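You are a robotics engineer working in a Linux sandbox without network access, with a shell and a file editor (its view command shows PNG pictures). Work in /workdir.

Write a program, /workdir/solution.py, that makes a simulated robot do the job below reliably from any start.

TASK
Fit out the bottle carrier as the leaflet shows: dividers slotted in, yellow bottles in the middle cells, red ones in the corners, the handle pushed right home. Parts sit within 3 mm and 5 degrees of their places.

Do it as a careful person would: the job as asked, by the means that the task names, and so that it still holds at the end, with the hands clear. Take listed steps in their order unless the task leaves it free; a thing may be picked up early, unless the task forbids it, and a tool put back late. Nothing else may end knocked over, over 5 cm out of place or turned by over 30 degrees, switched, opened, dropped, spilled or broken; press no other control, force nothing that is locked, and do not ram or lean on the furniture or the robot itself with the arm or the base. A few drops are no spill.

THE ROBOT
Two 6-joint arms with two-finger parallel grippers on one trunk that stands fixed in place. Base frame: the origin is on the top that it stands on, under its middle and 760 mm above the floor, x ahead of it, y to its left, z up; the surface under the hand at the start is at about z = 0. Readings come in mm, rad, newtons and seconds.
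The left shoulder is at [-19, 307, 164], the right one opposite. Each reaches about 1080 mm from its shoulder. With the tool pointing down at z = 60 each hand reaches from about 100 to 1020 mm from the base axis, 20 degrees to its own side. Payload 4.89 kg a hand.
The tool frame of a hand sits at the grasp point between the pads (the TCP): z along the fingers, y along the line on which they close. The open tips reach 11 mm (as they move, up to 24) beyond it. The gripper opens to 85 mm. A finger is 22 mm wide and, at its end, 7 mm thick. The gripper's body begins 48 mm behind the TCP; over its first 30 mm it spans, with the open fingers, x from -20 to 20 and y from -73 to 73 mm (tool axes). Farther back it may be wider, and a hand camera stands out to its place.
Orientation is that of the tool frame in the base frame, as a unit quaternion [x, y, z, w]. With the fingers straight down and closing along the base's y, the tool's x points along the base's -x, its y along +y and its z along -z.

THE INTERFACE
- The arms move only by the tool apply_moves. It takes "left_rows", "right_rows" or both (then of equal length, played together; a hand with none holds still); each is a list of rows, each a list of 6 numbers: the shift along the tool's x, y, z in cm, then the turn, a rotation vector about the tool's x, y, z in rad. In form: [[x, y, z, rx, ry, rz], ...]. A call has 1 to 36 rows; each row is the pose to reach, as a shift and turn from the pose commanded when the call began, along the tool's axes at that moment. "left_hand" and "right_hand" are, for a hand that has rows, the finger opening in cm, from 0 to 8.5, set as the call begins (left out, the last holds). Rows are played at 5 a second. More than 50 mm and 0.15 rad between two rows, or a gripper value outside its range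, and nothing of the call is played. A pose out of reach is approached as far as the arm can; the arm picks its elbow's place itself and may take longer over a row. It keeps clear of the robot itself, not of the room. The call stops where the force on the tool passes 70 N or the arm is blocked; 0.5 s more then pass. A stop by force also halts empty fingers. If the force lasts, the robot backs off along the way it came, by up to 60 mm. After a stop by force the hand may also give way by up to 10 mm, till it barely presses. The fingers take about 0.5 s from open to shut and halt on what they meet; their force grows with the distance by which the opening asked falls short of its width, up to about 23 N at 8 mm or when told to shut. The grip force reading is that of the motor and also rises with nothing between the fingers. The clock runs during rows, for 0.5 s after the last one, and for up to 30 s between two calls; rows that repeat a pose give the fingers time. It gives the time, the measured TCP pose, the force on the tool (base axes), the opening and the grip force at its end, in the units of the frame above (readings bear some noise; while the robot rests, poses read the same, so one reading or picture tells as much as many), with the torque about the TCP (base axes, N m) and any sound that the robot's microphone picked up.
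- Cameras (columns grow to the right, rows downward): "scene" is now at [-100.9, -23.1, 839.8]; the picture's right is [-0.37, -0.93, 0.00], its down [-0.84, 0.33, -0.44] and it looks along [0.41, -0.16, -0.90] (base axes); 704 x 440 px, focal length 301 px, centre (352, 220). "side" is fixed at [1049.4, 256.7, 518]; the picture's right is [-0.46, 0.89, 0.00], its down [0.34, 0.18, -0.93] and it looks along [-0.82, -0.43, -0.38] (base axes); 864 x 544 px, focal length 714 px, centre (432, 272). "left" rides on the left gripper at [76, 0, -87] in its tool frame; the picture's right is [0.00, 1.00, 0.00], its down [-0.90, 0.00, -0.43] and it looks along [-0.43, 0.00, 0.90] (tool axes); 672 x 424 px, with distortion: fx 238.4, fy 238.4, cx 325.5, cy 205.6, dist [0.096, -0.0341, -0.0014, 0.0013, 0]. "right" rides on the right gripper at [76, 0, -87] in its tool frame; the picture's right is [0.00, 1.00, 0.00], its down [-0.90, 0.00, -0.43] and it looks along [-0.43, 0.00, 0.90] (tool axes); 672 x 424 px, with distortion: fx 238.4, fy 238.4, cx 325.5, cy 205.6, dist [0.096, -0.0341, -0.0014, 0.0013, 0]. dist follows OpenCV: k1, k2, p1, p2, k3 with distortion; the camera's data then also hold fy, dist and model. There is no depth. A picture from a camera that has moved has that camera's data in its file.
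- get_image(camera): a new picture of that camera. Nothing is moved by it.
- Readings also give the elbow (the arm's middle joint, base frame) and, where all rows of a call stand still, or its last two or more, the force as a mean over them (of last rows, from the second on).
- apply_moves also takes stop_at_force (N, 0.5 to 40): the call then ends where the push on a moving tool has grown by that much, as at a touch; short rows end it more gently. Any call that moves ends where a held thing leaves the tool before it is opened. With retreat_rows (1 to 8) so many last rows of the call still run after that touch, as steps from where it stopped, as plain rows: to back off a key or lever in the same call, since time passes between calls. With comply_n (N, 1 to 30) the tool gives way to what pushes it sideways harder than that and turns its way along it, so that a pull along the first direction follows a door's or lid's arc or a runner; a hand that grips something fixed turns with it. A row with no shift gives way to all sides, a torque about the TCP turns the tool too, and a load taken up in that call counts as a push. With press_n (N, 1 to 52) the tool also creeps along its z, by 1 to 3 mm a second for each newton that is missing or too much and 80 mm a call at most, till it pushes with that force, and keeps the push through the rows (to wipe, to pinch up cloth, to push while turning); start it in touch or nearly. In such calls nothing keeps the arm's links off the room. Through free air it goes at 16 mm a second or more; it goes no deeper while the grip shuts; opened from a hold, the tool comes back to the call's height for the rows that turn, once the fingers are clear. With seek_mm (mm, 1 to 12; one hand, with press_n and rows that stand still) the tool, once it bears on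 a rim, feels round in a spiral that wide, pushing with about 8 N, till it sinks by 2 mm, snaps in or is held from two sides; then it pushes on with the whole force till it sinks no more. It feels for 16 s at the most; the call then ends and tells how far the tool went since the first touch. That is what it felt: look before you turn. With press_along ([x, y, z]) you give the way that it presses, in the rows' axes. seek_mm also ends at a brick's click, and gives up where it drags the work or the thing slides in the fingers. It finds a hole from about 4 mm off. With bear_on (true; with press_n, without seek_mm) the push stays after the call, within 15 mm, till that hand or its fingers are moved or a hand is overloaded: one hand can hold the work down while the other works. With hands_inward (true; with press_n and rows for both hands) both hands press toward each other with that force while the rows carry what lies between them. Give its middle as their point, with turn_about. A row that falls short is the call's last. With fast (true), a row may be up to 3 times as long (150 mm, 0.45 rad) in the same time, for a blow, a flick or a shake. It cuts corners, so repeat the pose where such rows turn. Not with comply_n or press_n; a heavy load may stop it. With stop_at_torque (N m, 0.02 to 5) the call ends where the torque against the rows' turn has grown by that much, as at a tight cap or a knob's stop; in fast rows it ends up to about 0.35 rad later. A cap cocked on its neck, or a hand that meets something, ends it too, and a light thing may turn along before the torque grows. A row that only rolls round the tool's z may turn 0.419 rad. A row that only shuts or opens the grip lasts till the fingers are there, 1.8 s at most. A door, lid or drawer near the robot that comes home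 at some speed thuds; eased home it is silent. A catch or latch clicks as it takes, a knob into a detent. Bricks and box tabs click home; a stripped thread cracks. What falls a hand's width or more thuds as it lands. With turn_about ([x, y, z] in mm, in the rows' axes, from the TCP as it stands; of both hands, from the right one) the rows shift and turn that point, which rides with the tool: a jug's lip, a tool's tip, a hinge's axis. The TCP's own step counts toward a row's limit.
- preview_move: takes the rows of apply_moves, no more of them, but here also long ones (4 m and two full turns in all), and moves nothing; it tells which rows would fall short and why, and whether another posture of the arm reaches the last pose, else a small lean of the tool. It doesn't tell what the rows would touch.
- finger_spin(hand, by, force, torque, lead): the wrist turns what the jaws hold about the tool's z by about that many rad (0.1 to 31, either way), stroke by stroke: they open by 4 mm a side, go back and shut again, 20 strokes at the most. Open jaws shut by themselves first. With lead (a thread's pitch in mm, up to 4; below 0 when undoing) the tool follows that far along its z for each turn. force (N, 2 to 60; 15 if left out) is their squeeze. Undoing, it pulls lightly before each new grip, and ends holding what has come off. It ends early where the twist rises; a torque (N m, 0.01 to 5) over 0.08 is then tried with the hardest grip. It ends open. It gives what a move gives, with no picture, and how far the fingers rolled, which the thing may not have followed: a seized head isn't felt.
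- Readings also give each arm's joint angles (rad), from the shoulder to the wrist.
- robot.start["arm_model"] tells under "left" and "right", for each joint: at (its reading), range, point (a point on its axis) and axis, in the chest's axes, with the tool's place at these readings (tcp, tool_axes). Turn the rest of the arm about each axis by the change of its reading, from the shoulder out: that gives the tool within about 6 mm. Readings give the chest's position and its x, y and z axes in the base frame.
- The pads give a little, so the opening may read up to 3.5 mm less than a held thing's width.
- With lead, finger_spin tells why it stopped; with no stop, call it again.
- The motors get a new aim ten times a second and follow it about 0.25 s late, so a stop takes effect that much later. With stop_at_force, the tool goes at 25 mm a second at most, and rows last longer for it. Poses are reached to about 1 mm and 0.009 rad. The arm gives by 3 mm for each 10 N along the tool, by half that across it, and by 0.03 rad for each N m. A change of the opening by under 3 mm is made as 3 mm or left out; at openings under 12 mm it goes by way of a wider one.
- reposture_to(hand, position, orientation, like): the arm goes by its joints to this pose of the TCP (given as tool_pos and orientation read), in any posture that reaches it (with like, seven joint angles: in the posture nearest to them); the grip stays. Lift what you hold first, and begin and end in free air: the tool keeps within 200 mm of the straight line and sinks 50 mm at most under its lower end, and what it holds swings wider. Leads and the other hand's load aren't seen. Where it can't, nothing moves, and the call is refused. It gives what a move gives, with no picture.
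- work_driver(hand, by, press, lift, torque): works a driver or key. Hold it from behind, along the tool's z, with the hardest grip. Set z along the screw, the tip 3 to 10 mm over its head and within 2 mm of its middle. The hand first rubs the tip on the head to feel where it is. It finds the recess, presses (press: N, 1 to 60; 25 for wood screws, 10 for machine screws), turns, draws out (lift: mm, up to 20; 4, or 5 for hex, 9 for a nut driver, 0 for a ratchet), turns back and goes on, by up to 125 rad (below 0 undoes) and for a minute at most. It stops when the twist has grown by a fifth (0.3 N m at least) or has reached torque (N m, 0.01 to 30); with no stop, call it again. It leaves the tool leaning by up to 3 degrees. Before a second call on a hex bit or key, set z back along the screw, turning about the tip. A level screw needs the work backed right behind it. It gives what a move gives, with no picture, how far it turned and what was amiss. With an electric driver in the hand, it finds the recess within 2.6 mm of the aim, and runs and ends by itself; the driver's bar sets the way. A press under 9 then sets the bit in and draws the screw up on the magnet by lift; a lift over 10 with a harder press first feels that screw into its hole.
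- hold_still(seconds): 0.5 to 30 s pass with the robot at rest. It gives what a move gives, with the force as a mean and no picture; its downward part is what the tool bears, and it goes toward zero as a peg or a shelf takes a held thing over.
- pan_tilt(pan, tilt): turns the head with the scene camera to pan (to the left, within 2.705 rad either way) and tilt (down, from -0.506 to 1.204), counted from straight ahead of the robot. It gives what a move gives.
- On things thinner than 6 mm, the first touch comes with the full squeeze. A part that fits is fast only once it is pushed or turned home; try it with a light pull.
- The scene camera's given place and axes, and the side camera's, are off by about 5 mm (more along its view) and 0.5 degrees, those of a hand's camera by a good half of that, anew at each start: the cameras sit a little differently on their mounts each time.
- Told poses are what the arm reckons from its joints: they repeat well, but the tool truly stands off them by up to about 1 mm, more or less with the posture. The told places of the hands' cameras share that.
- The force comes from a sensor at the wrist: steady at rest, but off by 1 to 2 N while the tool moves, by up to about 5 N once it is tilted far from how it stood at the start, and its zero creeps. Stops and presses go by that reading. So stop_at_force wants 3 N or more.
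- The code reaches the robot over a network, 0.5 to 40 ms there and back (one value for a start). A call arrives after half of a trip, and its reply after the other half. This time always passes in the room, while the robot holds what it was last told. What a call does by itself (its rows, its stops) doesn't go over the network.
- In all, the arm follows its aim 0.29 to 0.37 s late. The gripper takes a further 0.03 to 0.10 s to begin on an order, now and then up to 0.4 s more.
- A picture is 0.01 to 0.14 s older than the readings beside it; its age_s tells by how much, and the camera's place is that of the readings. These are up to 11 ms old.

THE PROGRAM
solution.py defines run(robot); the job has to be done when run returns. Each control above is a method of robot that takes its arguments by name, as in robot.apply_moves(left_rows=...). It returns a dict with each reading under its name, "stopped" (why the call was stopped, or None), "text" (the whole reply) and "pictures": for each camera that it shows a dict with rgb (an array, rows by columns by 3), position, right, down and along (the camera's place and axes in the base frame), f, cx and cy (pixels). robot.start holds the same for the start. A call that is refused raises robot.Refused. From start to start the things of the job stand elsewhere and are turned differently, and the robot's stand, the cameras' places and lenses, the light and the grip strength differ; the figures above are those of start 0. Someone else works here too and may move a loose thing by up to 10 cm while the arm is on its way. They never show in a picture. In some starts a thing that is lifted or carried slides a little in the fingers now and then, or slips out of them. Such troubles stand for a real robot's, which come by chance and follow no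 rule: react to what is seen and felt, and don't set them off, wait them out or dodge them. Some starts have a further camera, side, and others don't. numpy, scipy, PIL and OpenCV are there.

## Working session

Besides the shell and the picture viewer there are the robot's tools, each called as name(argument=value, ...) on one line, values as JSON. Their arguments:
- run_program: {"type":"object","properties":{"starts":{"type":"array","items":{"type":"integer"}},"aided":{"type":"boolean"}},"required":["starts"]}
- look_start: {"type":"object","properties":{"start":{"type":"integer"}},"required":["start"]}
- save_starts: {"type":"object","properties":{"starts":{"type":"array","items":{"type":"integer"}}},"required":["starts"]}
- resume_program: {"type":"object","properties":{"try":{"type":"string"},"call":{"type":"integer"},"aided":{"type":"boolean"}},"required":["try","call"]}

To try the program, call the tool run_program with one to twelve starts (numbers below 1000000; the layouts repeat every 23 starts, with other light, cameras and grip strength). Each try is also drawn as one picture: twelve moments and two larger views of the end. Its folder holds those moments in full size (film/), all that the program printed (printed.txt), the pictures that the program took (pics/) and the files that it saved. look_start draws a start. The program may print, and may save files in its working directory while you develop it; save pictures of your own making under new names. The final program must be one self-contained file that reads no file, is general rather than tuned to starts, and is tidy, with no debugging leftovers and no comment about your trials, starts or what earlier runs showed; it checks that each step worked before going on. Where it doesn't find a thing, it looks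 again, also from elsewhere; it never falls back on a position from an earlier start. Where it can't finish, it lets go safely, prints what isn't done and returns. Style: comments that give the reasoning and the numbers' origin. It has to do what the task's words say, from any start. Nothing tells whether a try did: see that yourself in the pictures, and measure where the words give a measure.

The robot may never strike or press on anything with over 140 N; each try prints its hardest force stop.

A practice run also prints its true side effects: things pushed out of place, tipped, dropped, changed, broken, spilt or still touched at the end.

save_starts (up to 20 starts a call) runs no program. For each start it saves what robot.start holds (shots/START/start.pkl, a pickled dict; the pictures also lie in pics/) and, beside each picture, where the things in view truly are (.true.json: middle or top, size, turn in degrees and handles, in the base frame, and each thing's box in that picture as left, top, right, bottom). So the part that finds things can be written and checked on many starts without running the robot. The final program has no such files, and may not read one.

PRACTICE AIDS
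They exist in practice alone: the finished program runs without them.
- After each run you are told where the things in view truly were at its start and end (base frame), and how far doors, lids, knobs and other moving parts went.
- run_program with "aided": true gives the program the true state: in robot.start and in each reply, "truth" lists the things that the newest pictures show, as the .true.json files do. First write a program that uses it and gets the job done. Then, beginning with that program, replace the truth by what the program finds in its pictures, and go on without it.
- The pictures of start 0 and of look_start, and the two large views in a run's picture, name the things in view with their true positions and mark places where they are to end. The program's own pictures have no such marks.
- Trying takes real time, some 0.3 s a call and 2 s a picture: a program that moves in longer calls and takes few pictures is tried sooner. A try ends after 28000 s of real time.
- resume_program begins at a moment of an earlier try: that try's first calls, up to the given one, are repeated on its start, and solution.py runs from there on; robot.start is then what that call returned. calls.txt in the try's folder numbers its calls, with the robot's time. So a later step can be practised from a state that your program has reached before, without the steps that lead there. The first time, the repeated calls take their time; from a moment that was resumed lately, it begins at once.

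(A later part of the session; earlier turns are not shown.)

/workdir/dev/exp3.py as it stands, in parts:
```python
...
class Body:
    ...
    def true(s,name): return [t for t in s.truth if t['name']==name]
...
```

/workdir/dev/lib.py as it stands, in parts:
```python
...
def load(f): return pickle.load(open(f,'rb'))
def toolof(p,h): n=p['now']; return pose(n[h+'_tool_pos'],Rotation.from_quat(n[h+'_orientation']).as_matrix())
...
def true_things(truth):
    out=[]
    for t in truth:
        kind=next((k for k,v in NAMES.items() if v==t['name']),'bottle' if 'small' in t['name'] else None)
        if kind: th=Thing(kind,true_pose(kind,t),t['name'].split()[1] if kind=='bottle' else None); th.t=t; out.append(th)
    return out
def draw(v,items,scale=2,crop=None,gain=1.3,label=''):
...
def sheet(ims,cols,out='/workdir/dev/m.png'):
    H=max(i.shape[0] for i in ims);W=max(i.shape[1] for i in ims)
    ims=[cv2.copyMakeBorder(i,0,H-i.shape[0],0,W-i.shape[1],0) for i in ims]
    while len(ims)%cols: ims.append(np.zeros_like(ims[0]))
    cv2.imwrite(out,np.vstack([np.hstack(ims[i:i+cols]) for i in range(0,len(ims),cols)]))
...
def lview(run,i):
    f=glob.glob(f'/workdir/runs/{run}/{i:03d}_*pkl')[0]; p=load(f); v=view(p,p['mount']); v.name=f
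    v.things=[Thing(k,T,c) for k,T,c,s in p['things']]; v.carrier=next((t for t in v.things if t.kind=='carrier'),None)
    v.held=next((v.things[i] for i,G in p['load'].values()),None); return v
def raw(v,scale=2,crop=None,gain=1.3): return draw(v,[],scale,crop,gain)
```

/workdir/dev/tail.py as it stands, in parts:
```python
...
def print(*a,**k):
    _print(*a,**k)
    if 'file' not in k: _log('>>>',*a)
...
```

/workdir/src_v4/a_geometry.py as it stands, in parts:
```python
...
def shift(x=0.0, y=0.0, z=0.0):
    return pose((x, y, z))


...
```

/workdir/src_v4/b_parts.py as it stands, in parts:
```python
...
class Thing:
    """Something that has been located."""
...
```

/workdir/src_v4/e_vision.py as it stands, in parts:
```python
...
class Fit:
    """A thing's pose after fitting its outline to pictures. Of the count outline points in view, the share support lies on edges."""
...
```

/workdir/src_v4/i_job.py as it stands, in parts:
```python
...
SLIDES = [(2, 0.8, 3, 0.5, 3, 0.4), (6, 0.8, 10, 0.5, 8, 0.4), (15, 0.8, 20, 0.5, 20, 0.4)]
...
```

```bash
cd /workdir; sed -n 618,790p runs/036_start84/log.txt | cut -c1-230
```

```text
=== STEP ('handle', None) [-117.0, 0.0, 199.0]
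CHOSE handle [165.0, 199.0, 30.0] 6.8 ('left', [-17.0, 0.0, 163.0], 'lean', 10.0) cpu 62
  l t610.8 n8 f p[165.2, 156.3, 268.1] F[-0.4, -1.6, -1.1] M[0.24, -0.07, 0.02] w36.4 travel<reach<take 
PIC 077_review left review<reach<take cpu 62
      fit handle s0.88 n154 [-0.2, 0.2, -0.1, 0.0] sd[0.45, 0.13, 0.29, 0.11] ERR[-0.8, -0.2, -0.4] tilt 90/90.0 fit
      fit handle s0.88 n154 [-0.2, 0.2, -0.3, 0.0] sd[0.44, 0.14, 0.35, 0.11] ERR[-0.8, -0.1, -0.4] tilt 90/90.0 fit
      fit handle s0.88 n154 [-1.1, 0.2, -0.2, 0.0, 0.1] sd[0.9, 0.14, 1.5, 0.11, 2.28] ERR[-0.8, -0.2, 0.5] tilt 90/90.1 fit
  l t619.1 n10 f8.0 p[165.2, 157.1, 102.3] F[0.4, -1.2, -0.2] M[0.14, 0.05, 0.04] w36.4 reach<take<_step 
PIC 078_review left review<reach<take cpu 62
      fit handle s0.79 n134 [-0.1, 0.7, 0.1, 0.0] sd[0.42, 0.07, 0.37, 0.07] ERR[-0.1, -0.4, -0.3] tilt 90/90.0 fit
      fit handle s0.79 n134 [-0.1, 0.7, 0.4, 0.0] sd[0.47, 0.07, 0.49, 0.07] ERR[-0.1, -0.7, -0.3] tilt 90/90.0 fit
      fit handle s0.82 n132 [-0.3, 0.7, 2.0, -0.0, 1.7] sd[1.37, 0.08, 1.45, 0.07, 0.98] ERR[-0.1, -2.3, -0.1] tilt 90/91.7 fit
  l t623.0 n8 f8.0 p[166.1, 157.0, 47.3] F[-0.2, -1.7, -1.1] M[0.25, -0.02, 0.03] w36.4 reach<take<_step 
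  l t624.6 n4 f p[166.1, 157.0, 47.3] F[-0.3, -1.5, -0.6] M[0.22, -0.02, 0.04] w15.6 grip<shut<take 
  l t626.7 n7 f p[165.9, 157.1, 84.2] F[0.2, -1.6, -2.0] M[0.23, 0.04, 0.01] w15.6 take<_step 
  l t652.5 n29 f20.0 p[345.5, -169.4, 215.2] F[-0.1, -1.4, -0.8] M[0.19, -0.01, -0.02] w15.6 travel<carry<arrive 
PIC 079_sight left sight<arrive<_step cpu 63
      fit handle s0.56 n92 [-0.1, -0.3, -0.4, 0.0, -0.6, -0.0] sd[0.62, 0.09, 0.53, 0.16, 0.55, 0.08] ERR[-0.1, -0.8, -0.6] tilt 90/89.2 measure_load
      fit handle s0.55 n93 [-0.0, -0.3, -0.2, 0.0, -0.9, -0.0] sd[1.54, 0.09, 0.76, 0.16, 0.92, 0.08] ERR[-0.1, -0.7, -0.8] tilt 90/89.0 measure_load
      fit handle s0.56 n92 [0.4, -0.3, -0.3, 0.0, -1.1, -0.0] sd[2.29, 0.09, 0.86, 0.16, 1.22, 0.08] ERR[-0.1, -0.3, -0.8] tilt 90/88.8 measure_load
      fit carrier s0.53 n216 [-0.9, -0.2, -0.0, 0.0] sd[0.17, 0.19, 0.32, 0.16] ERR[-1.1, 0.1, -0.5] tilt 0/0.0 dyaw -0.3 fit
      fit carrier s0.55 n209 [-1.1, -0.2, 0.1, 0.1] sd[0.18, 0.22, 0.35, 0.16] ERR[-1.1, 0.3, -0.3] tilt 0/0.0 dyaw -0.2 fit
      discover carrier 1 None
  l t662.9 n11 f6 p[275.0, -348.3, 214.5] F[0.1, -1.3, -0.8] M[0.18, 0.01, -0.01] w15.6 leg<advance<_step 
PIC 080_sight left sight<leg<advance cpu 64
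      fit handle s0.68 n92 [0.0, 0.0, 0.2, -0.0, 0.2, 0.1] sd[0.61, 0.08, 0.47, 0.16, 0.49, 0.07] ERR[-0.2, -0.4, -0.8] tilt 91/90.1 measure_load
      fit handle s0.67 n92 [-0.2, 0.0, 0.3, -0.0, 0.3, 0.1] sd[1.44, 0.08, 0.65, 0.16, 0.76, 0.07] ERR[-0.2, -0.5, -0.9] tilt 91/90.2 measure_load
      fit carrier s0.65 n50 [-0.2, 0.1, 0.0, 0.0] sd[0.24, 0.35, 0.46, 0.22] ERR[-1.1, 0.3, -0.4] tilt 0/0.0 dyaw -0.2 fit
      fit carrier s0.64 n49 [-0.2, 0.1, -0.0, -0.0] sd[0.28, 0.5, 0.48, 0.26] ERR[-1.0, 0.3, -0.5] tilt 0/0.0 dyaw -0.3 fit
  l t666.6 n8 f6 p[224.5, -348.6, 214.8] F[-0.1, -1.2, -1.0] M[0.16, -0.02, -0.02] w15.6 leg<advance<_step 
PIC 081_sight left sight<leg<advance cpu 64
      fit handle s0.71 n91 [-0.1, -0.1, -0.7, 0.0, 0.1, 0.0] sd[0.61, 0.08, 0.48, 0.16, 0.5, 0.07] ERR[-0.7, -0.8, 0.2] tilt 91/90.2 measure_load
      fit handle s0.73 n90 [-0.2, -0.1, -1.5, 0.0, 1.0, -0.0] sd[1.46, 0.08, 0.66, 0.16, 0.83, 0.07] ERR[-0.5, -1.0, 1.6] tilt 91/91.1 measure_load
      fit carrier s0.68 n43 [-0.2, -0.1, -0.0, -0.1] sd[0.24, 0.34, 0.46, 0.25] ERR[-1.2, 0.3, -0.5] tilt 0/0.0 dyaw -0.3 fit
      fit carrier s0.68 n43 [-0.3, -0.1, -0.1, -0.1] sd[0.27, 0.46, 0.48, 0.29] ERR[-1.3, 0.4, -0.5] tilt 0/0.0 dyaw -0.3 fit
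  l t669.6 n7 f6 p[225.4, -314.0, 214.4] F[0.2, -2.5, 0.0] M[0.4, -0.04, -0.11] w15.6 leg<advance<_step 
PIC 082_sight left sight<leg<advance cpu 65
      fit handle s0.66 n92 [0.1, 0.0, 0.3, -0.0, 0.1, 0.0] sd[0.61, 0.08, 0.47, 0.16, 0.49, 0.07] ERR[-0.0, -0.2, -0.5] tilt 91/90.2 measure_load
      fit handle s0.66 n91 [0.1, 0.0, 0.3, -0.0, 0.1, 0.0] sd[1.44, 0.08, 0.65, 0.16, 0.75, 0.07] ERR[-0.0, -0.1, -0.5] tilt 91/90.2 measure_load
      fit carrier s0.67 n89 [-0.3, -0.1, 0.0, -0.0] sd[0.19, 0.28, 0.39, 0.17] ERR[-1.2, 0.4, -0.4] tilt 0/0.0 dyaw -0.3 fit
      fit carrier s0.67 n89 [-0.4, -0.1, -0.0, -0.0] sd[0.2, 0.33, 0.39, 0.19] ERR[-1.3, 0.5, -0.5] tilt 0/0.0 dyaw -0.3 fit
  l t675.9 n9 f6 p[226.0, -197.6, 215.5] F[3.2, -4.6, 2.3] M[0.33, -0.06, -0.08] w15.6 leg<advance<_step 
PIC 083_sight left sight<leg<advance cpu 65
      fit handle s0.63 n83 [0.0, -0.2, -0.1, 0.0, 0.3, 0.0] sd[0.62, 0.09, 0.48, 0.16, 0.49, 0.07] ERR[-0.5, -0.8, -0.2] tilt 90/90.2 measure_load
      fit handle s0.65 n80 [0.2, -0.2, -0.3, -0.0, 0.4, 0.1] sd[1.52, 0.09, 0.7, 0.16, 0.79, 0.07] ERR[-0.5, -0.6, -0.0] tilt 90/90.3 measure_load
      fit carrier s0.68 n149 [-0.7, -0.2, -0.1, 0.1] sd[0.14, 0.14, 0.32, 0.16] ERR[-1.3, 0.8, -0.5] tilt 0/0.0 dyaw -0.1 fit
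      fit carrier s0.65 n149 [-0.8, -0.2, 0.1, 0.1] sd[0.15, 0.15, 0.33, 0.17] ERR[-1.3, 1.0, -0.4] tilt 0/0.0 dyaw -0.2 fit
  l t678.2 n4 f p[226.2, -197.5, 215.5] F[0.0, -2.0, -0.4] M[0.28, -0.01, 0.01] w40.5 grip<release<_step 
  l t680.0 n6 f p[225.1, -196.5, 267.5] F[-0.4, -2.0, -1.0] M[0.3, -0.05, -0.03] w40.5 rise<_step 
  l t683.9 n16 f p[223.2, -79.2, 299.4] F[0.0, -2.1, -0.7] M[0.27, -0.01, -0.06] w40.5 travel<push_home<settle 
PIC 084_push_home left push_home<settle<_step cpu 65
  l t687.8 n16 f p[223.7, -114.1, 299.0] F[-0.1, -1.3, -0.4] M[0.13, -0.01, -0.02] w40.5 travel<push_home<settle 
PIC 085_push_home left push_home<settle<_step cpu 65
      fit carrier s0.69 n372 [0.6, 0.3, 0.0, -0.1] sd[0.13, 0.09, 0.21, 0.08] ERR[-1.0, 0.2, -0.5] tilt 0/0.0 dyaw -0.2 fit
      fit carrier s0.68 n373 [0.7, 0.3, 0.0, -0.1] sd[0.13, 0.09, 0.21, 0.08] ERR[-1.0, 0.2, -0.5] tilt 0/0.0 dyaw -0.2 fit
      fit handle s0.52 n233 [-1.0, -0.3, -0.0, 0.1, -0.1] sd[1.17, 0.09, 0.28, 0.54, 0.11] ERR[-0.8, -38.7, -1.6] tilt 90/90.1 push_home
      fit handle s0.64 n264 [-0.1, -0.3, 0.1, -0.1, -0.1] sd[0.52, 0.07, 0.23, 0.32, 0.07] ERR[-0.6, 0.4, -1.4] tilt 90/89.9 push_home
      fit handle s0.51 n283 [21.4, -0.3, -0.0, -0.1, -0.1] sd[0.51, 0.09, 0.27, 0.36, 0.08] ERR[-0.5, 18.8, -1.6] tilt 90/89.9 push_home
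      fit handle s0.40 n293 [13.1, -0.2, 0.0, -0.7, -0.1] sd[0.31, 0.14, 0.3, 0.23, 0.1] ERR[-0.1, 63.1, -2.5] tilt 90/89.3 push_home
CHOSE handle [223.0, -155.0, 199.0] 11.9 ('left', [-12.0, 0.0, 48.0], 'lean', 0.0) cpu 66
  l t694.8 n28 f p[223.7, -81.4, 280.5] F[-0.1, -1.5, -0.7] M[0.18, -0.01, 0.01] w32.3 travel<push_home<settle 
  l t698.5 n5 f8.0 p[224.0, -81.5, 210.5] F[0.4, -1.7, -0.4] M[0.22, 0.07, 0.02] w32.3 push_home<settle<_step 
  l t700.1 n4 f p[224.1, -81.5, 210.5] F[0.6, -1.8, -0.1] M[0.23, 0.03, 0.05] w15.6 grip<shut<push_home 
  l t703.6 n8 f6 p[224.1, -31.7, 211.1] F[-0.3, -2.0, 0.2] M[0.13, -0.1, 0.03] w15.6 leg<advance<push_home 
PIC 086_sight left sight<leg<advance cpu 66
      fit handle s0.66 n79 [0.4, -0.1, 0.3, 0.0, -0.0, -0.1] sd[0.28, 0.09, 0.73, 0.17, 0.78, 0.08] ERR[-0.1, 0.8, -1.2] tilt 90/90.0 measure_load
      fit handle s0.63 n79 [0.5, -0.1, 0.5, 0.0, -0.1, -0.1] sd[0.37, 0.09, 1.12, 0.17, 1.21, 0.08] ERR[-0.1, 0.8, -1.4] tilt 90/90.0 measure_load
      fit carrier s0.58 n223 [-0.4, 0.4, 0.1, 0.1] sd[0.06, 0.14, 0.32, 0.09] ERR[-0.6, 0.6, -0.4] tilt 0/0.0 dyaw -0.2 fit
      fit carrier s0.59 n223 [-0.4, 0.5, 0.1, 0.1] sd[0.06, 0.14, 0.32, 0.09] ERR[-0.5, 0.7, -0.4] tilt 0/0.0 dyaw -0.1 fit
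  l t706.2 n7 f6 p[225.2, -6.9, 211.0] F[2.5, -2.0, -0.5] M[0.06, -0.05, -0.08] w15.6 leg<advance<push_home 
PIC 087_sight left sight<leg<advance cpu 66
      fit handle s0.59 n67 [-0.1, -0.2, -0.1, 0.0, -0.1, 0.0] sd[0.37, 0.1, 0.76, 0.17, 0.81, 0.09] ERR[-0.5, 0.5, -1.3] tilt 90/90.0 measure_load
      fit handle s0.60 n67 [-0.1, -0.2, -0.2, 0.0, -0.1, 0.0] sd[0.53, 0.11, 1.37, 0.17, 1.41, 0.1] ERR[-0.5, 0.5, -1.1] tilt 90/90.0 measure_load
      fit carrier s0.59 n290 [1.2, 0.0, -0.2, -0.2] sd[0.11, 0.13, 0.26, 0.07] ERR[-0.6, -0.6, -0.6] tilt 0/0.0 dyaw -0.3 fit
      fit carrier s0.59 n290 [1.4, 0.0, -0.2, -0.2] sd[0.11, 0.13, 0.26, 0.07] ERR[-0.6, -0.7, -0.6] tilt 0/0.0 dyaw -0.3 fit
  l t708.4 n7 f12 p[225.2, 2.6, 210.7] F[0.2, -2.2, -0.5] M[0.15, -0.03, 0.0] w15.6 leg<advance<push_home 
  l t710.1 n8 f8.0 p[225.3, 5.9, 211.1] F[0.1, -1.4, -0.4] M[0.14, -0.03, 0.0] w15.6 leg<advance<push_home stopped in row 6 (left hand): TOUCH
  l t711.8 n4 f p[225.4, 5.9, 209.9] F[0.0, -2.0, -1.0] M[0.26, -0.02, 0.0] w32.0 grip<release<push_home 
  l t713.6 n6 f p[224.6, 5.2, 267.7] F[0.2, -2.1, -1.2] M[0.28, 0.03, -0.01] w32.0 rise<push_home<settle 
PIC 088_shows left shows<settle<_step cpu 66
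      fit carrier s0.54 n373 [-0.2, -0.3, -0.1, 0.0] sd[0.13, 0.12, 0.32, 0.07] ERR[-0.8, -0.4, -0.7] tilt 0/0.0 dyaw -0.3 fit
      fit carrier s0.53 n373 [-0.2, -0.3, -0.1, -0.0] sd[0.14, 0.12, 0.32, 0.07] ERR[-0.9, -0.4, -0.6] tilt 0/0.0 dyaw -0.3 fit
      discover carrier 1 (0.49, 424, [224.1, -65.3, 109.7])
      fit handle s0.77 n104 [0.9, 0.8, -0.6] sd[0.1, 0.42, 1.26] ERR[-0.7, 0.8, -2.2] tilt 90/90.0 shows
  l t718.1 n16 f p[224.3, -81.2, 298.4] F[0.7, -1.4, -0.6] M[0.18, 0.1, -0.04] w32.0 travel<shows<settle 
PIC 089_shows left shows<settle<_step cpu 67
      fit carrier s0.66 n370 [-1.0, -0.4, 0.1, 0.1] sd[0.13, 0.09, 0.21, 0.08] ERR[-1.2, 0.6, -0.5] tilt 0/0.0 dyaw -0.2 fit
      fit carrier s0.67 n370 [-1.1, -0.4, 0.1, 0.1] sd[0.13, 0.09, 0.21, 0.08] ERR[-1.2, 0.7, -0.6] tilt 0/0.0 dyaw -0.2 fit
      fit handle s0.67 n115 [0.1, -0.2, 1.5] sd[0.17, 0.28, 0.42] ERR[-1.9, 0.8, -0.0] tilt 90/90.0 shows
  l t722.1 n16 f p[224.0, -115.7, 298.9] F[0.1, -1.3, -0.7] M[0.13, 0.02, -0.02] w32.0 travel<shows<settle 
PIC 090_shows left shows<settle<_step cpu 67
      fit carrier s0.70 n323 [0.2, 0.2, -0.2, -0.1] sd[0.11, 0.13, 0.3, 0.08] ERR[-1.1, 0.4, -0.7] tilt 0/0.0 dyaw -0.3 fit
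      fit carrier s0.71 n322 [0.2, 0.2, -0.2, -0.1] sd[0.11, 0.13, 0.3, 0.08] ERR[-1.0, 0.4, -0.7] tilt 0/0.0 dyaw -0.3 fit
      fit handle s0.75 n136 [0.5, -2.7, -0.8] sd[0.11, 0.16, 1.33] ERR[-1.4, -1.9, -2.5] tilt 90/90.0 shows
SETTLED False
>>> The handle: it is not in its place. Looking again.
  l t724.1 n6 f p[223.8, -115.7, 419.7] F[0.6, -1.7, -1.5] M[0.18, 0.06, -0.03] w32.0 look_down<survey<_step 
  l t728.8 n20 f p[400.1, 285.7, 729.3] F[0.8, -0.3, -1.9] M[-0.09, -0.16, 0.07] w32.0 travel<park<look_down 
PIC 091_look_down scene look_down<survey<_step cpu 67
      fit carrier s0.66 n404 [5.1, 2.3, -0.2, 0.2] sd[0.25, 0.3, 0.48, 0.23]  fit
  r t733.6 n15 f p[379.5, -244.8, 340.1] F[0.0, 1.8, 0.6] M[-0.24, -0.04, 0.08] w80.9 travel<survey<_step 
PIC 092_survey right survey<_step cpu 67
  r t735.5 n6 f p[360.3, -365.1, 339.2] F[0.0, 2.1, 0.8] M[-0.3, -0.04, 0.1] w80.9 travel<survey<_step 
PIC 093_survey right survey<_step cpu 67
  r t739.2 n15 f p[399.8, -285.6, 729.9] F[-1.5, -2.4, -2.6] M[0.18, -0.48, 0.29] w80.9 travel<park<travel 
  l t742.8 n15 f p[379.5, 114.7, 339.7] F[0.7, -2.3, -0.5] M[0.31, 0.1, -0.17] w32.0 travel<survey<_step 
PIC 094_survey left survey<_step cpu 67
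  l t744.7 n6 f p[360.3, 235.3, 340.1] F[0.1, -2.2, -1.0] M[0.27, 0.05, -0.17] w32.0 travel<survey<_step 
PIC 095_survey left survey<_step cpu 67
      fit carrier s0.66 n404 [5.1, 2.3, -0.2, 0.2] sd[0.25, 0.3, 0.48, 0.23] ERR[1.2, -4.8, -0.9] tilt 0/0.0 dyaw -0.2 fit
      discover handle 5 None
      discover fallen handle 5 None
      discover fallen handle 5 None
  l t749.2 n11 f p[479.5, -65.4, 339.8] F[-0.1, -2.1, -0.7] M[0.27, 0.01, -0.13] w32.0 travel<survey<_step 
PIC 096_survey left survey<_step cpu 69
  l t751.5 n8 f p[479.4, 135.6, 339.9] F[-0.2, -1.9, -1.3] M[0.24, 0.01, -0.13] w32.0 travel<survey<_step 
PIC 097_survey left survey<_step cpu 69
  l t754.0 n9 f p[299.6, 265.0, 339.8] F[0.7, -2.3, -0.7] M[0.31, 0.11, -0.17] w32.0 travel<survey<_step 
PIC 098_survey left survey<_step cpu 69
  l t756.2 n8 f p[480.3, 335.2, 339.8] F[0.0, -2.5, -0.9] M[0.33, 0.03, -0.16] w32.0 travel<survey<_step 
PIC 099_survey left survey<_step cpu 69
      discover handle 9 None
      discover fallen handle 9 None
      discover fallen handle 9 None
  l t762.2 n15 f p[400.4, 284.7, 730.5] F[0.4, -0.6, -0.8] M[-0.07, -0.06, 0.11] w32.0 travel<park<travel 
  r t765.8 n15 f p[479.2, -64.7, 339.9] F[0.0, 1.9, 0.5] M[-0.24, -0.05, 0.07] w80.9 travel<survey<_step 
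PIC 100_survey right survey<_step cpu 71
  r t768.1 n8 f p[480.1, -264.9, 340.1] F[-0.4, 2.4, 0.4] M[-0.31, -0.05, 0.11] w80.9 travel<survey<_step 
PIC 101_survey right survey<_step cpu 71
  r t770.6 n9 f p[300.2, -394.9, 340.5] F[-0.1, 2.0, 0.9] M[-0.26, -0.11, 0.09] w80.9 travel<survey<_step 
PIC 102_survey right survey<_step cpu 71
  r t772.9 n8 f p[480.2, -464.6, 340.1] F[-0.3, 2.1, 0.4] M[-0.3, -0.07, 0.08] w80.9 travel<survey<_step 
PIC 103_survey right survey<_step cpu 71
      discover handle 13 None
      discover fallen handle 13 None
      discover fallen handle 13 None
   KNOWN carrier None [223.9, -64.6, 109.3] 
   KNOWN long None [223.9, -64.6, 44.8] seated
   KNOWN short None [223.8, -97.6, 53.3] seated
   KNOWN short None [224.1, -31.6, 53.3] seated
   KNOWN bottle yellow [190.9, -64.4, 89.8] seated
   KNOWN bottle yellow [256.9, -64.8, 89.8] seated
   KNOWN bottle red [190.6, -130.4, 89.8] seated
   KNOWN bottle red [256.6, -130.8, 89.8] seated
   KNOWN bottle red [191.3, 1.6, 89.8] seated
   KNOWN bottle red [257.3, 1.2, 89.8] seated
  r t779.3 n15 f p[399.8, -286.1, 730.1] F[-1.5, -1.9, -2.6] M[0.14, -0.47, 0.25] w80.9 travel<park<travel 
  l t783.5 n18 f p[223.8, -79.4, 298.4] F[0.2, -1.9, -0.7] M[0.25, 0.04, -0.06] w32.0 travel<push_home<settle 
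PIC 104_push_home left push_home<settle<_step cpu 74
  l t787.4 n16 f p[224.1, -114.1, 298.6] F[0.5, -1.0, -0.7] M[0.08, 0.06, -0.01] w32.0 travel<push_home<settle 
PIC 105_push_home left push_home<settle<_step cpu 74
      fit carrier s0.68 n371 [-0.0, 0.2, 0.3, 0.1] sd[0.12, 0.09, 0.21, 0.08] ERR[-0.9, 0.4, -0.4] tilt 0/0.0 dyaw -0.2 fit
      fit carrier s0.68 n371 [-0.0, 0.2, 0.3, 0.1] sd[0.13, 0.09, 0.21, 0.08] ERR[-0.9, 0.4, -0.4] tilt 0/0.0 dyaw -0.2 fit
      fit handle s0.35 n245 [-18.1, -0.3, -0.1, 0.8, 0.2] sd[0.91, 0.13, 0.31, 0.7, 0.16] ERR[-1.5, -108.5, -1.9] tilt 90/90.8 push_home
      fit handle s0.40 n275 [-8.6, -0.3, 0.0, 0.6, 0.2] sd[0.81, 0.13, 0.28, 0.42, 0.12] ERR[-1.5, -78.0, -1.3] tilt 90/90.6 push_home
      fit handle s0.46 n295 [-6.5, -0.3, -0.0, 0.6, 0.2] sd[0.73, 0.14, 0.31, 0.31, 0.1] ERR[-1.5, -40.1, -0.9] tilt 90/90.6 push_home
      fit handle s0.71 n246 [-8.9, -0.3, -0.1, 0.6, 0.1] sd[0.2, 0.13, 0.3, 0.31, 0.09] ERR[-1.4, -1.7, -0.6] tilt 90/90.6 push_home
CHOSE handle [224.0, -70.0, 199.0] 11.8 ('left', [-12.0, 0.0, 48.0], 'lean', 1.0) cpu 75
  l t794.3 n28 f p[223.8, 3.1, 282.4] F[-0.3, -1.6, -1.0] M[0.21, -0.03, 0.01] w32.0 travel<push_home<settle 
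  l t798.0 n5 f8.0 p[223.8, 3.6, 211.7] F[-0.5, -1.2, -0.4] M[0.13, -0.07, 0.01] w32.0 push_home<settle<_step 
  l t799.6 n4 f p[224.8, 3.8, 212.0] F[3.5, -1.4, -0.3] M[0.15, -0.04, 0.01] w15.6 grip<shut<push_home 
  l t801.7 n7 f12 p[224.8, 4.0, 211.9] F[3.2, -3.2, 1.5] M[0.35, -0.11, 0.01] w15.6 leg<advance<push_home 
  l t803.1 n8 f8.0 p[224.5, 4.2, 211.7] F[1.4, -2.0, 0.6] M[0.24, 0.0, -0.03] w15.6 leg<advance<push_home stopped in row 4 (left hand): TOUCH
  l t804.7 n4 f p[224.6, 4.4, 210.4] F[0.2, -1.3, -0.4] M[0.15, 0.03, -0.01] w32.0 grip<release<push_home 
  l t806.6 n6 f p[224.3, 4.5, 266.9] F[0.0, -1.1, -0.7] M[0.13, -0.01, -0.01] w32.0 rise<push_home<settle 
PIC 106_shows left shows<settle<_step cpu 75
      fit carrier s0.56 n371 [0.2, -0.0, -0.1, 0.1] sd[0.13, 0.11, 0.32, 0.07] ERR[-0.9, 0.2, -0.5] tilt 0/0.0 dyaw -0.1 fit
      fit carrier s0.55 n371 [0.2, 0.0, -0.1, 0.1] sd[0.13, 0.12, 0.32, 0.07] ERR[-0.9, 0.2, -0.5] tilt 0/0.0 dyaw -0.1 fit
      discover carrier 1 (0.49, 423, [224.1, -64.8, 109.8])
      fit handle s0.73 n104 [0.4, 2.0, -0.8] sd[0.11, 0.41, 1.31] ERR[-0.7, 0.2, -2.6] tilt 90/90.0 shows
  l t811.0 n16 f p[223.7, -79.6, 299.1] F[-0.8, -1.4, -0.9] M[0.16, -0.1, -0.04] w32.0 travel<shows<settle 
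PIC 107_shows left shows<settle<_step cpu 76
      fit carrier s0.66 n373 [-0.5, -0.6, 0.2, 0.1] sd[0.13, 0.09, 0.21, 0.08] ERR[-1.5, 0.7, -0.3] tilt 0/0.0 dyaw 0.0 fit
```

```bash
cd /workdir; n=$(grep -n "STEP ('handle" runs/036_start101/log.txt | cut -d: -f1); sed -n "$n,+75p" runs/036_start101/log.txt | cut -c1-200
```

```text
=== STEP ('handle', None) [-117.0, 0.0, 199.0]
CHOSE handle [184.0, 252.0, 32.0] 9.5 ('left', [-17.0, 0.0, 163.0], 'lean', 10.0) cpu 53
  r t580.2 n19 f p[401.2, -286.1, 730.0] F[-1.0, 0.8, 1.1] M[-0.12, 0.06, 0.0] w46.4 travel<park<travel 
  l t584.5 n18 f p[182.9, 209.8, 268.3] F[-0.2, -0.4, 0.3] M[0.05, -0.03, 0.0] w36.0 travel<reach<take 
PIC 070_review left review<reach<take cpu 53
      fit handle s0.90 n152 [-0.1, 0.3, 0.2, -0.0] sd[0.44, 0.13, 0.29, 0.11] ERR[0.6, -0.4, 1.0] tilt 90/90.0 fit
      fit handle s0.90 n152 [-0.1, 0.3, 0.3, -0.0] sd[0.44, 0.13, 0.35, 0.11] ERR[0.6, -0.6, 1.0] tilt 90/90.0 fit
      fit handle s0.89 n154 [-0.8, 0.3, 1.0, -0.0, 1.2] sd[1.07, 0.13, 1.48, 0.11, 2.31] ERR[0.6, -1.3, 1.7] tilt 90/91.2 fit
  l t592.7 n10 f8.0 p[183.9, 208.7, 103.8] F[-0.7, 0.1, -0.1] M[-0.01, -0.09, 0.0] w36.0 reach<take<_step 
PIC 071_review left review<reach<take cpu 53
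      fit handle s0.85 n132 [-0.1, -0.0, 0.2, -0.0] sd[0.41, 0.07, 0.38, 0.07] ERR[0.6, -0.6, 1.1] tilt 90/90.0 fit
      fit handle s0.85 n132 [-0.0, -0.0, 0.6, -0.0] sd[0.47, 0.07, 0.51, 0.07] ERR[0.6, -1.1, 1.0] tilt 90/90.0 fit
      fit handle s0.86 n134 [-0.3, -0.0, 1.5, -0.0, 1.2] sd[1.34, 0.07, 1.42, 0.07, 0.94] ERR[0.6, -2.0, 1.3] tilt 90/91.2 fit
  l t596.6 n8 f8.0 p[184.1, 208.9, 48.5] F[-0.5, 0.9, 0.1] M[-0.13, -0.07, 0.01] w36.0 reach<take<_step 
  l t598.2 n4 f p[184.0, 209.0, 48.4] F[-1.1, 0.3, 0.2] M[-0.03, -0.05, 0.1] w15.5 grip<shut<take 
  l t600.1 n6 f p[183.9, 209.0, 83.7] F[-0.6, 0.2, -0.8] M[-0.04, -0.08, -0.02] w15.5 take<_step 
  l t624.5 n28 f20.0 p[347.6, -121.7, 216.1] F[-1.0, -0.2, -0.6] M[0.02, -0.14, -0.03] w15.5 travel<carry<arrive 
PIC 072_sight left sight<arrive<_step cpu 54
      fit handle s0.58 n98 [-0.1, 0.7, -0.8, -0.1, 0.4, 0.3] sd[0.62, 0.08, 0.52, 0.16, 0.53, 0.07] ERR[1.2, -0.9, 1.5] tilt 90/90.4 measure_load
      fit handle s0.60 n101 [-1.5, 0.5, -2.9, -0.1, 3.4, 0.2] sd[1.28, 0.09, 0.8, 0.16, 0.72, 0.08] ERR[1.4, -2.3, 5.4] tilt 90/93.3 measure_load
      fit carrier s0.63 n256 [-1.8, 0.9, -0.8, -0.6] sd[0.17, 0.17, 0.3, 0.14] ERR[1.0, 0.5, -0.4] tilt 0/0.0 dyaw -0.7 fit
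      fit carrier s0.58 n252 [-2.3, 1.4, -0.0, -0.5] sd[0.17, 0.18, 0.33, 0.13] ERR[1.5, 1.1, 0.4] tilt 0/0.0 dyaw -0.6 fit
  l t634.0 n11 f6 p[274.4, -300.6, 214.5] F[-1.2, 0.2, -1.1] M[-0.01, -0.16, -0.02] w15.5 leg<advance<_step 
PIC 073_sight left sight<leg<advance cpu 54
      fit handle s0.65 n99 [-0.1, -0.2, 0.2, -0.0, -0.5, 0.1] sd[0.6, 0.08, 0.47, 0.16, 0.46, 0.07] ERR[1.2, -1.1, 1.0] tilt 90/89.4 measure_load
      fit handle s0.66 n102 [-1.4, -0.2, 1.3, -0.0, 0.4, 0.1] sd[1.47, 0.08, 0.61, 0.16, 0.61, 0.07] ERR[1.1, -2.1, 0.3] tilt 90/90.2 measure_load
      fit carrier s0.61 n44 [-0.3, 0.7, -0.0, 0.5] sd[0.25, 0.38, 0.46, 0.26] ERR[1.7, 0.8, -0.4] tilt 0/0.0 dyaw -0.2 fit
      fit carrier s0.71 n44 [-0.1, 1.6, 0.0, 0.3] sd[0.27, 0.5, 0.48, 0.26] ERR[2.6, 0.6, -0.3] tilt 0/0.0 dyaw -0.4 fit
  l t637.6 n8 f6 p[225.1, -300.2, 215.2] F[0.0, -0.5, -0.4] M[0.06, -0.01, 0.0] w15.5 leg<advance<_step 
PIC 074_sight left sight<leg<advance cpu 54
      fit handle s0.62 n101 [-0.1, -0.1, 0.1, -0.0, 0.1, 0.1] sd[0.61, 0.08, 0.49, 0.16, 0.49, 0.07] ERR[0.8, -1.6, 1.0] tilt 90/90.0 measure_load
      fit handle s0.73 n103 [-1.9, -0.3, -1.6, 0.0, 3.1, -0.1] sd[1.26, 0.07, 0.57, 0.16, 0.55, 0.07] ERR[1.0, -3.3, 4.5] tilt 90/93.0 measure_load
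      fit carrier s0.57 n42 [0.1, 0.8, -0.1, 0.5] sd[0.26, 0.38, 0.47, 0.31] ERR[1.8, 0.4, -0.5] tilt 0/0.0 dyaw -0.2 fit
      fit carrier s0.70 n43 [0.2, 1.9, 0.0, 0.1] sd[0.26, 0.43, 0.48, 0.29] ERR[2.9, 0.3, -0.4] tilt 0/0.0 dyaw -0.6 fit
  l t639.4 n4 f20.0 p[239.6, -297.6, 210.9] F[-0.9, -0.6, -0.4] M[0.07, -0.13, -0.03] w15.5 leg<advance<_step 
  l t641.5 n7 f6 p[224.7, -297.8, 210.9] F[-0.4, -0.4, -0.1] M[0.05, -0.07, -0.04] w15.5 leg<advance<_step 
PIC 075_sight left sight<leg<advance cpu 54
      fit handle s0.74 n101 [-0.1, 0.0, -0.4, 0.0, 0.4, -0.1] sd[0.6, 0.07, 0.43, 0.16, 0.4, 0.06] ERR[1.4, -2.8, 5.8] tilt 87/90.5 measure_load
      fit handle s0.78 n101 [-0.9, 0.1, -0.4, 0.0, 0.9, -0.1] sd[1.19, 0.07, 0.55, 0.16, 0.51, 0.06] ERR[1.5, -3.5, 6.1] tilt 87/91.0 measure_load
      fit carrier s0.54 n23 [0.1, 0.0, -0.0, 0.1] sd[0.25, 0.5, 0.48, 0.32] ERR[1.0, 0.4, -0.4] tilt 0/0.0 dyaw -0.6 fit
      fit carrier s0.67 n21 [0.1, 1.9, -0.0, 0.1] sd[0.3, 0.85, 0.5, 0.35] ERR[2.9, 0.4, -0.4] tilt 0/0.0 dyaw -0.5 fit
  l t643.8 n7 f6 p[224.1, -285.8, 210.5] F[-0.9, -0.5, -0.9] M[0.06, -0.11, -0.04] w15.5 leg<advance<_step stopped in row 5 (left hand): TOUCH
PIC 076_sight left sight<leg<advance cpu 54
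      fit handle s0.76 n102 [-0.2, 0.1, 0.2, -0.0, 0.2, 0.0] sd[0.6, 0.07, 0.44, 0.16, 0.4, 0.06] ERR[0.8, -3.1, 4.9] tilt 87/90.0 measure_load
      fit handle s0.76 n102 [-0.9, 0.1, 0.3, -0.0, 0.5, 0.0] sd[1.17, 0.07, 0.56, 0.16, 0.51, 0.06] ERR[0.8, -3.8, 4.8] tilt 87/90.3 measure_load
      fit carrier s0.14 n40 [0.1, -0.1, -0.0, -0.1] sd[0.36, 0.45, 0.49, 0.49] ERR[0.9, -3.6, -0.4] tilt 0/0.0 dyaw -0.8 fit
      fit carrier s0.68 n33 [-3.6, 1.7, 0.0, 0.1] sd[0.25, 0.53, 0.49, 0.26] ERR[2.8, 0.1, -0.4] tilt 0/0.0 dyaw -0.5 fit
  l t645.4 n4 f20.0 p[223.9, -297.4, 206.7] F[-1.0, -0.3, -0.3] M[0.02, -0.15, -0.03] w15.5 leg<advance<_step 
  l t647.6 n7 f6 p[224.2, -281.8, 207.3] F[-0.9, 0.0, -0.6] M[-0.02, -0.13, -0.02] w15.5 leg<advance<_step stopped in row 5 (left hand): TOUCH
PIC 077_sight left sight<leg<advance cpu 55
      fit handle s0.74 n101 [-0.3, 0.2, 0.4, -0.0, -0.7, 0.0] sd[0.6, 0.07, 0.47, 0.16, 0.42, 0.06] ERR[1.9, -3.4, 3.9] tilt 87/89.4 measure_load
      fit handle s0.75 n102 [-1.6, 0.2, 1.0, -0.0, -0.6, 0.0] sd[1.18, 0.07, 0.58, 0.16, 0.53, 0.06] ERR[1.8, -4.6, 3.3] tilt 87/89.5 measure_load
      fit carrier s0.05 n44 [-0.1, -0.1, -0.0, -0.4] sd[0.39, 0.47, 0.49, 0.6] ERR[0.9, -6.4, -0.4] tilt 0/0.0 dyaw -1.1 fit
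      fit carrier s0.68 n33 [-7.1, 1.8, 0.1, 0.0] sd[0.25, 0.56, 0.49, 0.26] ERR[2.9, 0.5, -0.3] tilt 0/0.0 dyaw -0.6 fit
  l t649.4 n4 f20.0 p[223.7, -295.8, 213.1] F[-1.1, -0.7, -0.9] M[0.09, -0.15, -0.04] w15.5 leg<advance<_step 
  l t651.6 n7 f6 p[224.5, -278.2, 214.5] F[-0.8, -0.3, -0.8] M[0.03, -0.11, -0.03] w15.5 leg<advance<_step stopped in row 6 (left hand): TOUCH
PIC 078_sight left sight<leg<advance cpu 55
      fit handle s0.75 n102 [-0.2, -0.3, 0.3, 0.0, 0.3, -0.0] sd[0.6, 0.07, 0.46, 0.16, 0.41, 0.06] ERR[1.0, -3.7, 4.4] tilt 87/90.3 measure_load
      fit handle s0.76 n102 [-1.0, -0.2, 0.5, 0.0, 0.5, -0.0] sd[1.15, 0.07, 0.58, 0.16, 0.52, 0.06] ERR[1.0, -4.5, 4.3] tilt 87/90.5 measure_load
      fit carrier s0.06 n53 [-0.1, -0.0, 0.0, 0.1] sd[0.42, 0.45, 0.5, 0.57] ERR[1.0, -10.4, -0.4] tilt 0/0.0 dyaw -0.6 fit
      fit carrier s0.74 n39 [-10.5, 1.4, 0.1, -0.0] sd[0.23, 0.43, 0.48, 0.27] ERR[2.6, 0.0, -0.3] tilt 0/0.0 dyaw -0.7 fit
  l t653.6 n4 f20.0 p[227.2, -292.0, 209.7] F[-1.0, 0.5, -0.7] M[-0.08, -0.15, -0.03] w15.5 leg<advance<_step 
  l t655.8 n7 f7 p[227.3, -274.8, 209.9] F[-1.0, -0.2, -0.8] M[0.05, -0.13, -0.03] w15.5 leg<advance<_step stopped in row 6 (left hand): TOUCH
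PIC 079_sight left sight<leg<advance cpu 55
      fit handle s0.66 n103 [-0.2, 0.2, 1.2, -0.0, -0.9, 0.1] sd[0.61, 0.08, 0.52, 0.16, 0.44, 0.07] ERR[1.2, -3.5, 2.0] tilt 87/89.4 measure_load
      fit handle s0.77 n103 [0.1, -0.3, -4.0, 0.0, 3.1, -0.2] sd[1.24, 0.07, 0.59, 0.17, 0.51, 0.06] ERR[1.5, -3.3, 9.8] tilt 87/93.4 measure_load
      fit carrier s0.05 n56 [0.0, 0.1, -0.0, -0.0] sd[0.41, 0.46, 0.5, 0.53] ERR[1.1, -13.5, -0.4] tilt 0/0.0 dyaw -0.7 fit
      fit carrier s0.12 n54 [-0.9, -4.0, -0.0, -1.0] sd[0.66, 0.93, 0.5, 0.67] ERR[-2.9, -12.6, -0.4] tilt 0/0.0 dyaw -1.6 fit
  l t657.6 n4 f20.0 p[221.6, -287.8, 207.6] F[-0.5, -0.5, -0.4] M[0.07, -0.07, -0.01] w15.5 leg<advance<_step 
  l t659.9 n7 f7 p[221.2, -270.0, 208.8] F[-0.7, -0.2, -0.8] M[0.03, -0.09, -0.03] w15.5 leg<advance<_step stopped in row 7 (left hand): TOUCH
PIC 080_sight left sight<leg<advance cpu 55
      fit handle s0.60 n105 [0.0, -0.0, 0.4, 0.0, -0.2, -0.1] sd[0.6, 0.08, 0.61, 0.17, 0.52, 0.07] ERR[1.7, -3.1, 10.0] tilt 84/89.8 measure_load
      fit handle s0.78 n104 [-0.5, 0.4, 5.6, -0.1, -4.7, 0.3] sd[1.17, 0.07, 0.57, 0.17, 0.55, 0.06] ERR[1.2, -3.6, 1.8] tilt 84/85.3 measure_load
      fit carrier s0.03 n46 [0.0, 0.0, -0.0, -0.0] sd[0.44, 0.48, 0.5, 0.71] ERR[1.0, -16.5, -0.4] tilt 0/0.0 dyaw -0.7 fit
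      fit carrier s0.08 n39 [-4.1, -0.4, 0.0, 0.2] sd[0.54, 1.31, 0.5, 0.64] ERR[0.7, -12.4, -0.3] tilt 0/0.0 dyaw -0.5 fit
  l t661.7 n5 f20.0 p[223.7, -284.9, 206.2] F[-1.1, 0.2, -0.8] M[-0.03, -0.14, -0.01] w15.5 leg<advance<_step 
```

```bash
cd /workdir/dev; cat > t_hl.py <<'E'
from lib import *
import json
for s in range(23):
    f=glob.glob(f'/workdir/shots/{s}/pics/*scene*.true.json')+glob.glob(f'/workdir/shots/{s}/pics/*side*.true.json')
    T={}
    for g in f:
        d=json.load(open(g)); d=d if isinstance(d,list) else d.get('things',d)
        for t in d: T[t['name']]=t
    h=T.get('carrier handle'); c=T.get('bottle carrier')
    print(s,h and (h['centre'],h['yaw'],h['size']),c and (c['centre'],c['yaw']))
E
python t_hl.py
```

```text
0 ([166.0, 163.0, 31.0], 180.0, [26.0, 26.0, 242.0]) ([225.0, -117.0, 110.0], -90.0)
1 ([149.0, 212.0, 31.0], -177.0, [26.0, 26.0, 242.0]) ([225.0, -67.0, 110.0], -90.0)
2 ([159.0, 160.0, 31.0], -176.0, [26.0, 26.0, 242.0]) ([225.0, -117.0, 110.0], -90.0)
3 ([154.0, 158.0, 31.0], -174.0, [26.0, 26.0, 242.0]) ([225.0, -117.0, 110.0], -90.0)
4 ([164.0, 148.0, 31.0], -180.0, [26.0, 26.0, 242.0]) ([225.0, -117.0, 110.0], -90.0)
5 ([164.0, 165.0, 31.0], -179.0, [26.0, 26.0, 242.0]) ([225.0, -117.0, 110.0], -90.0)
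6 ([149.0, 164.0, 31.0], 178.0, [26.0, 26.0, 242.0]) ([225.0, -117.0, 110.0], -90.0)
7 ([164.0, 151.0, 31.0], 180.0, [26.0, 26.0, 242.0]) ([225.0, -117.0, 110.0], -90.0)
8 ([164.0, 270.0, 31.0], 179.0, [26.0, 26.0, 242.0]) ([225.0, -17.0, 110.0], -90.0)
9 ([183.0, 252.0, 31.0], 180.0, [26.0, 26.0, 242.0]) None
10 ([148.0, 167.0, 31.0], -178.0, [26.0, 26.0, 242.0]) None
11 ([160.0, 258.0, 31.0], -178.0, [26.0, 26.0, 242.0]) ([225.0, -17.0, 110.0], -90.0)
12 ([163.0, 254.0, 31.0], 178.0, [26.0, 26.0, 242.0]) ([225.0, -17.0, 110.0], -90.0)
13 ([163.0, 160.0, 31.0], 179.0, [26.0, 26.0, 242.0]) ([225.0, -117.0, 110.0], -90.0)
14 ([162.0, 247.0, 31.0], 178.0, [26.0, 26.0, 242.0]) None
15 ([166.0, 199.0, 31.0], -180.0, [26.0, 26.0, 242.0]) ([224.0, -66.0, 110.0], -90.0)
16 ([157.0, 187.0, 31.0], -179.0, [26.0, 26.0, 242.0]) ([225.0, -67.0, 110.0], -90.0)
17 ([162.0, 170.0, 31.0], 177.0, [26.0, 26.0, 242.0]) ([225.0, -117.0, 110.0], -90.0)
18 ([171.0, 247.0, 31.0], 177.0, [26.0, 26.0, 242.0]) None
19 ([168.0, 249.0, 31.0], 178.0, [26.0, 26.0, 242.0]) ([225.0, -17.0, 110.0], -90.0)
20 ([159.0, 154.0, 31.0], 178.0, [26.0, 26.0, 242.0]) ([225.0, -117.0, 110.0], -90.0)
21 ([149.0, 138.0, 31.0], -170.0, [26.0, 26.0, 242.0]) ([225.0, -117.0, 110.0], -90.0)
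22 ([150.0, 134.0, 31.0], -176.0, [26.0, 26.0, 242.0]) ([225.0, -117.0, 110.0], -90.0)
```

```bash
cd /workdir/dev; cat > t_k.py <<'E'
from lib import *
v=lview('036_start101',74)
print([t for t in v.p['truth'] if 'handle' in t['name']])
tr=[t for t in true_things(v.p['truth']) if t.kind=='handle'][0]
print(tr.pose, v.held.pose)
oth=[t for t in v.things if t is not v.held]
tool=toolof(v.p,'left')
f0=Fit([v],v.held,v.things,SLIDES[0],pivot=tool@shift(0,0,8),search=False)
f1=Fit([v],v.held,v.things,SLIDES[1],pivot=tool@shift(0,0,8))
crop=(250,0,400,330)
sheet([raw(v,3.5,crop,1.6),draw(v,[(Thing('handle',f0.pose),oth)],3.5,crop,1.6,'f0'),draw(v,[(Thing('handle',f1.pose),oth)],3.5,crop,1.6,'f1')],3)
E
python t_k.py
```

```text
[{'name': 'carrier handle', 'centre': [223.0, -257.0, 198.0], 'size': [26.0, 26.0, 242.0], 'yaw': 179.0, 'tilt': 90, 'foot_top_z': [182.0, 214.0]}]
[[  -0.      1.     -0.02  225.11]
 [  -0.     -0.02   -1.   -136.02]
 [  -1.      0.      0.    198.  ]
 [   0.      0.      0.      1.  ]] [[  -0.14    0.99   -0.01  225.24]
 [  -0.     -0.01   -1.   -137.57]
 [  -0.99   -0.14    0.    198.79]
 [   0.      0.      0.      1.  ]]
```

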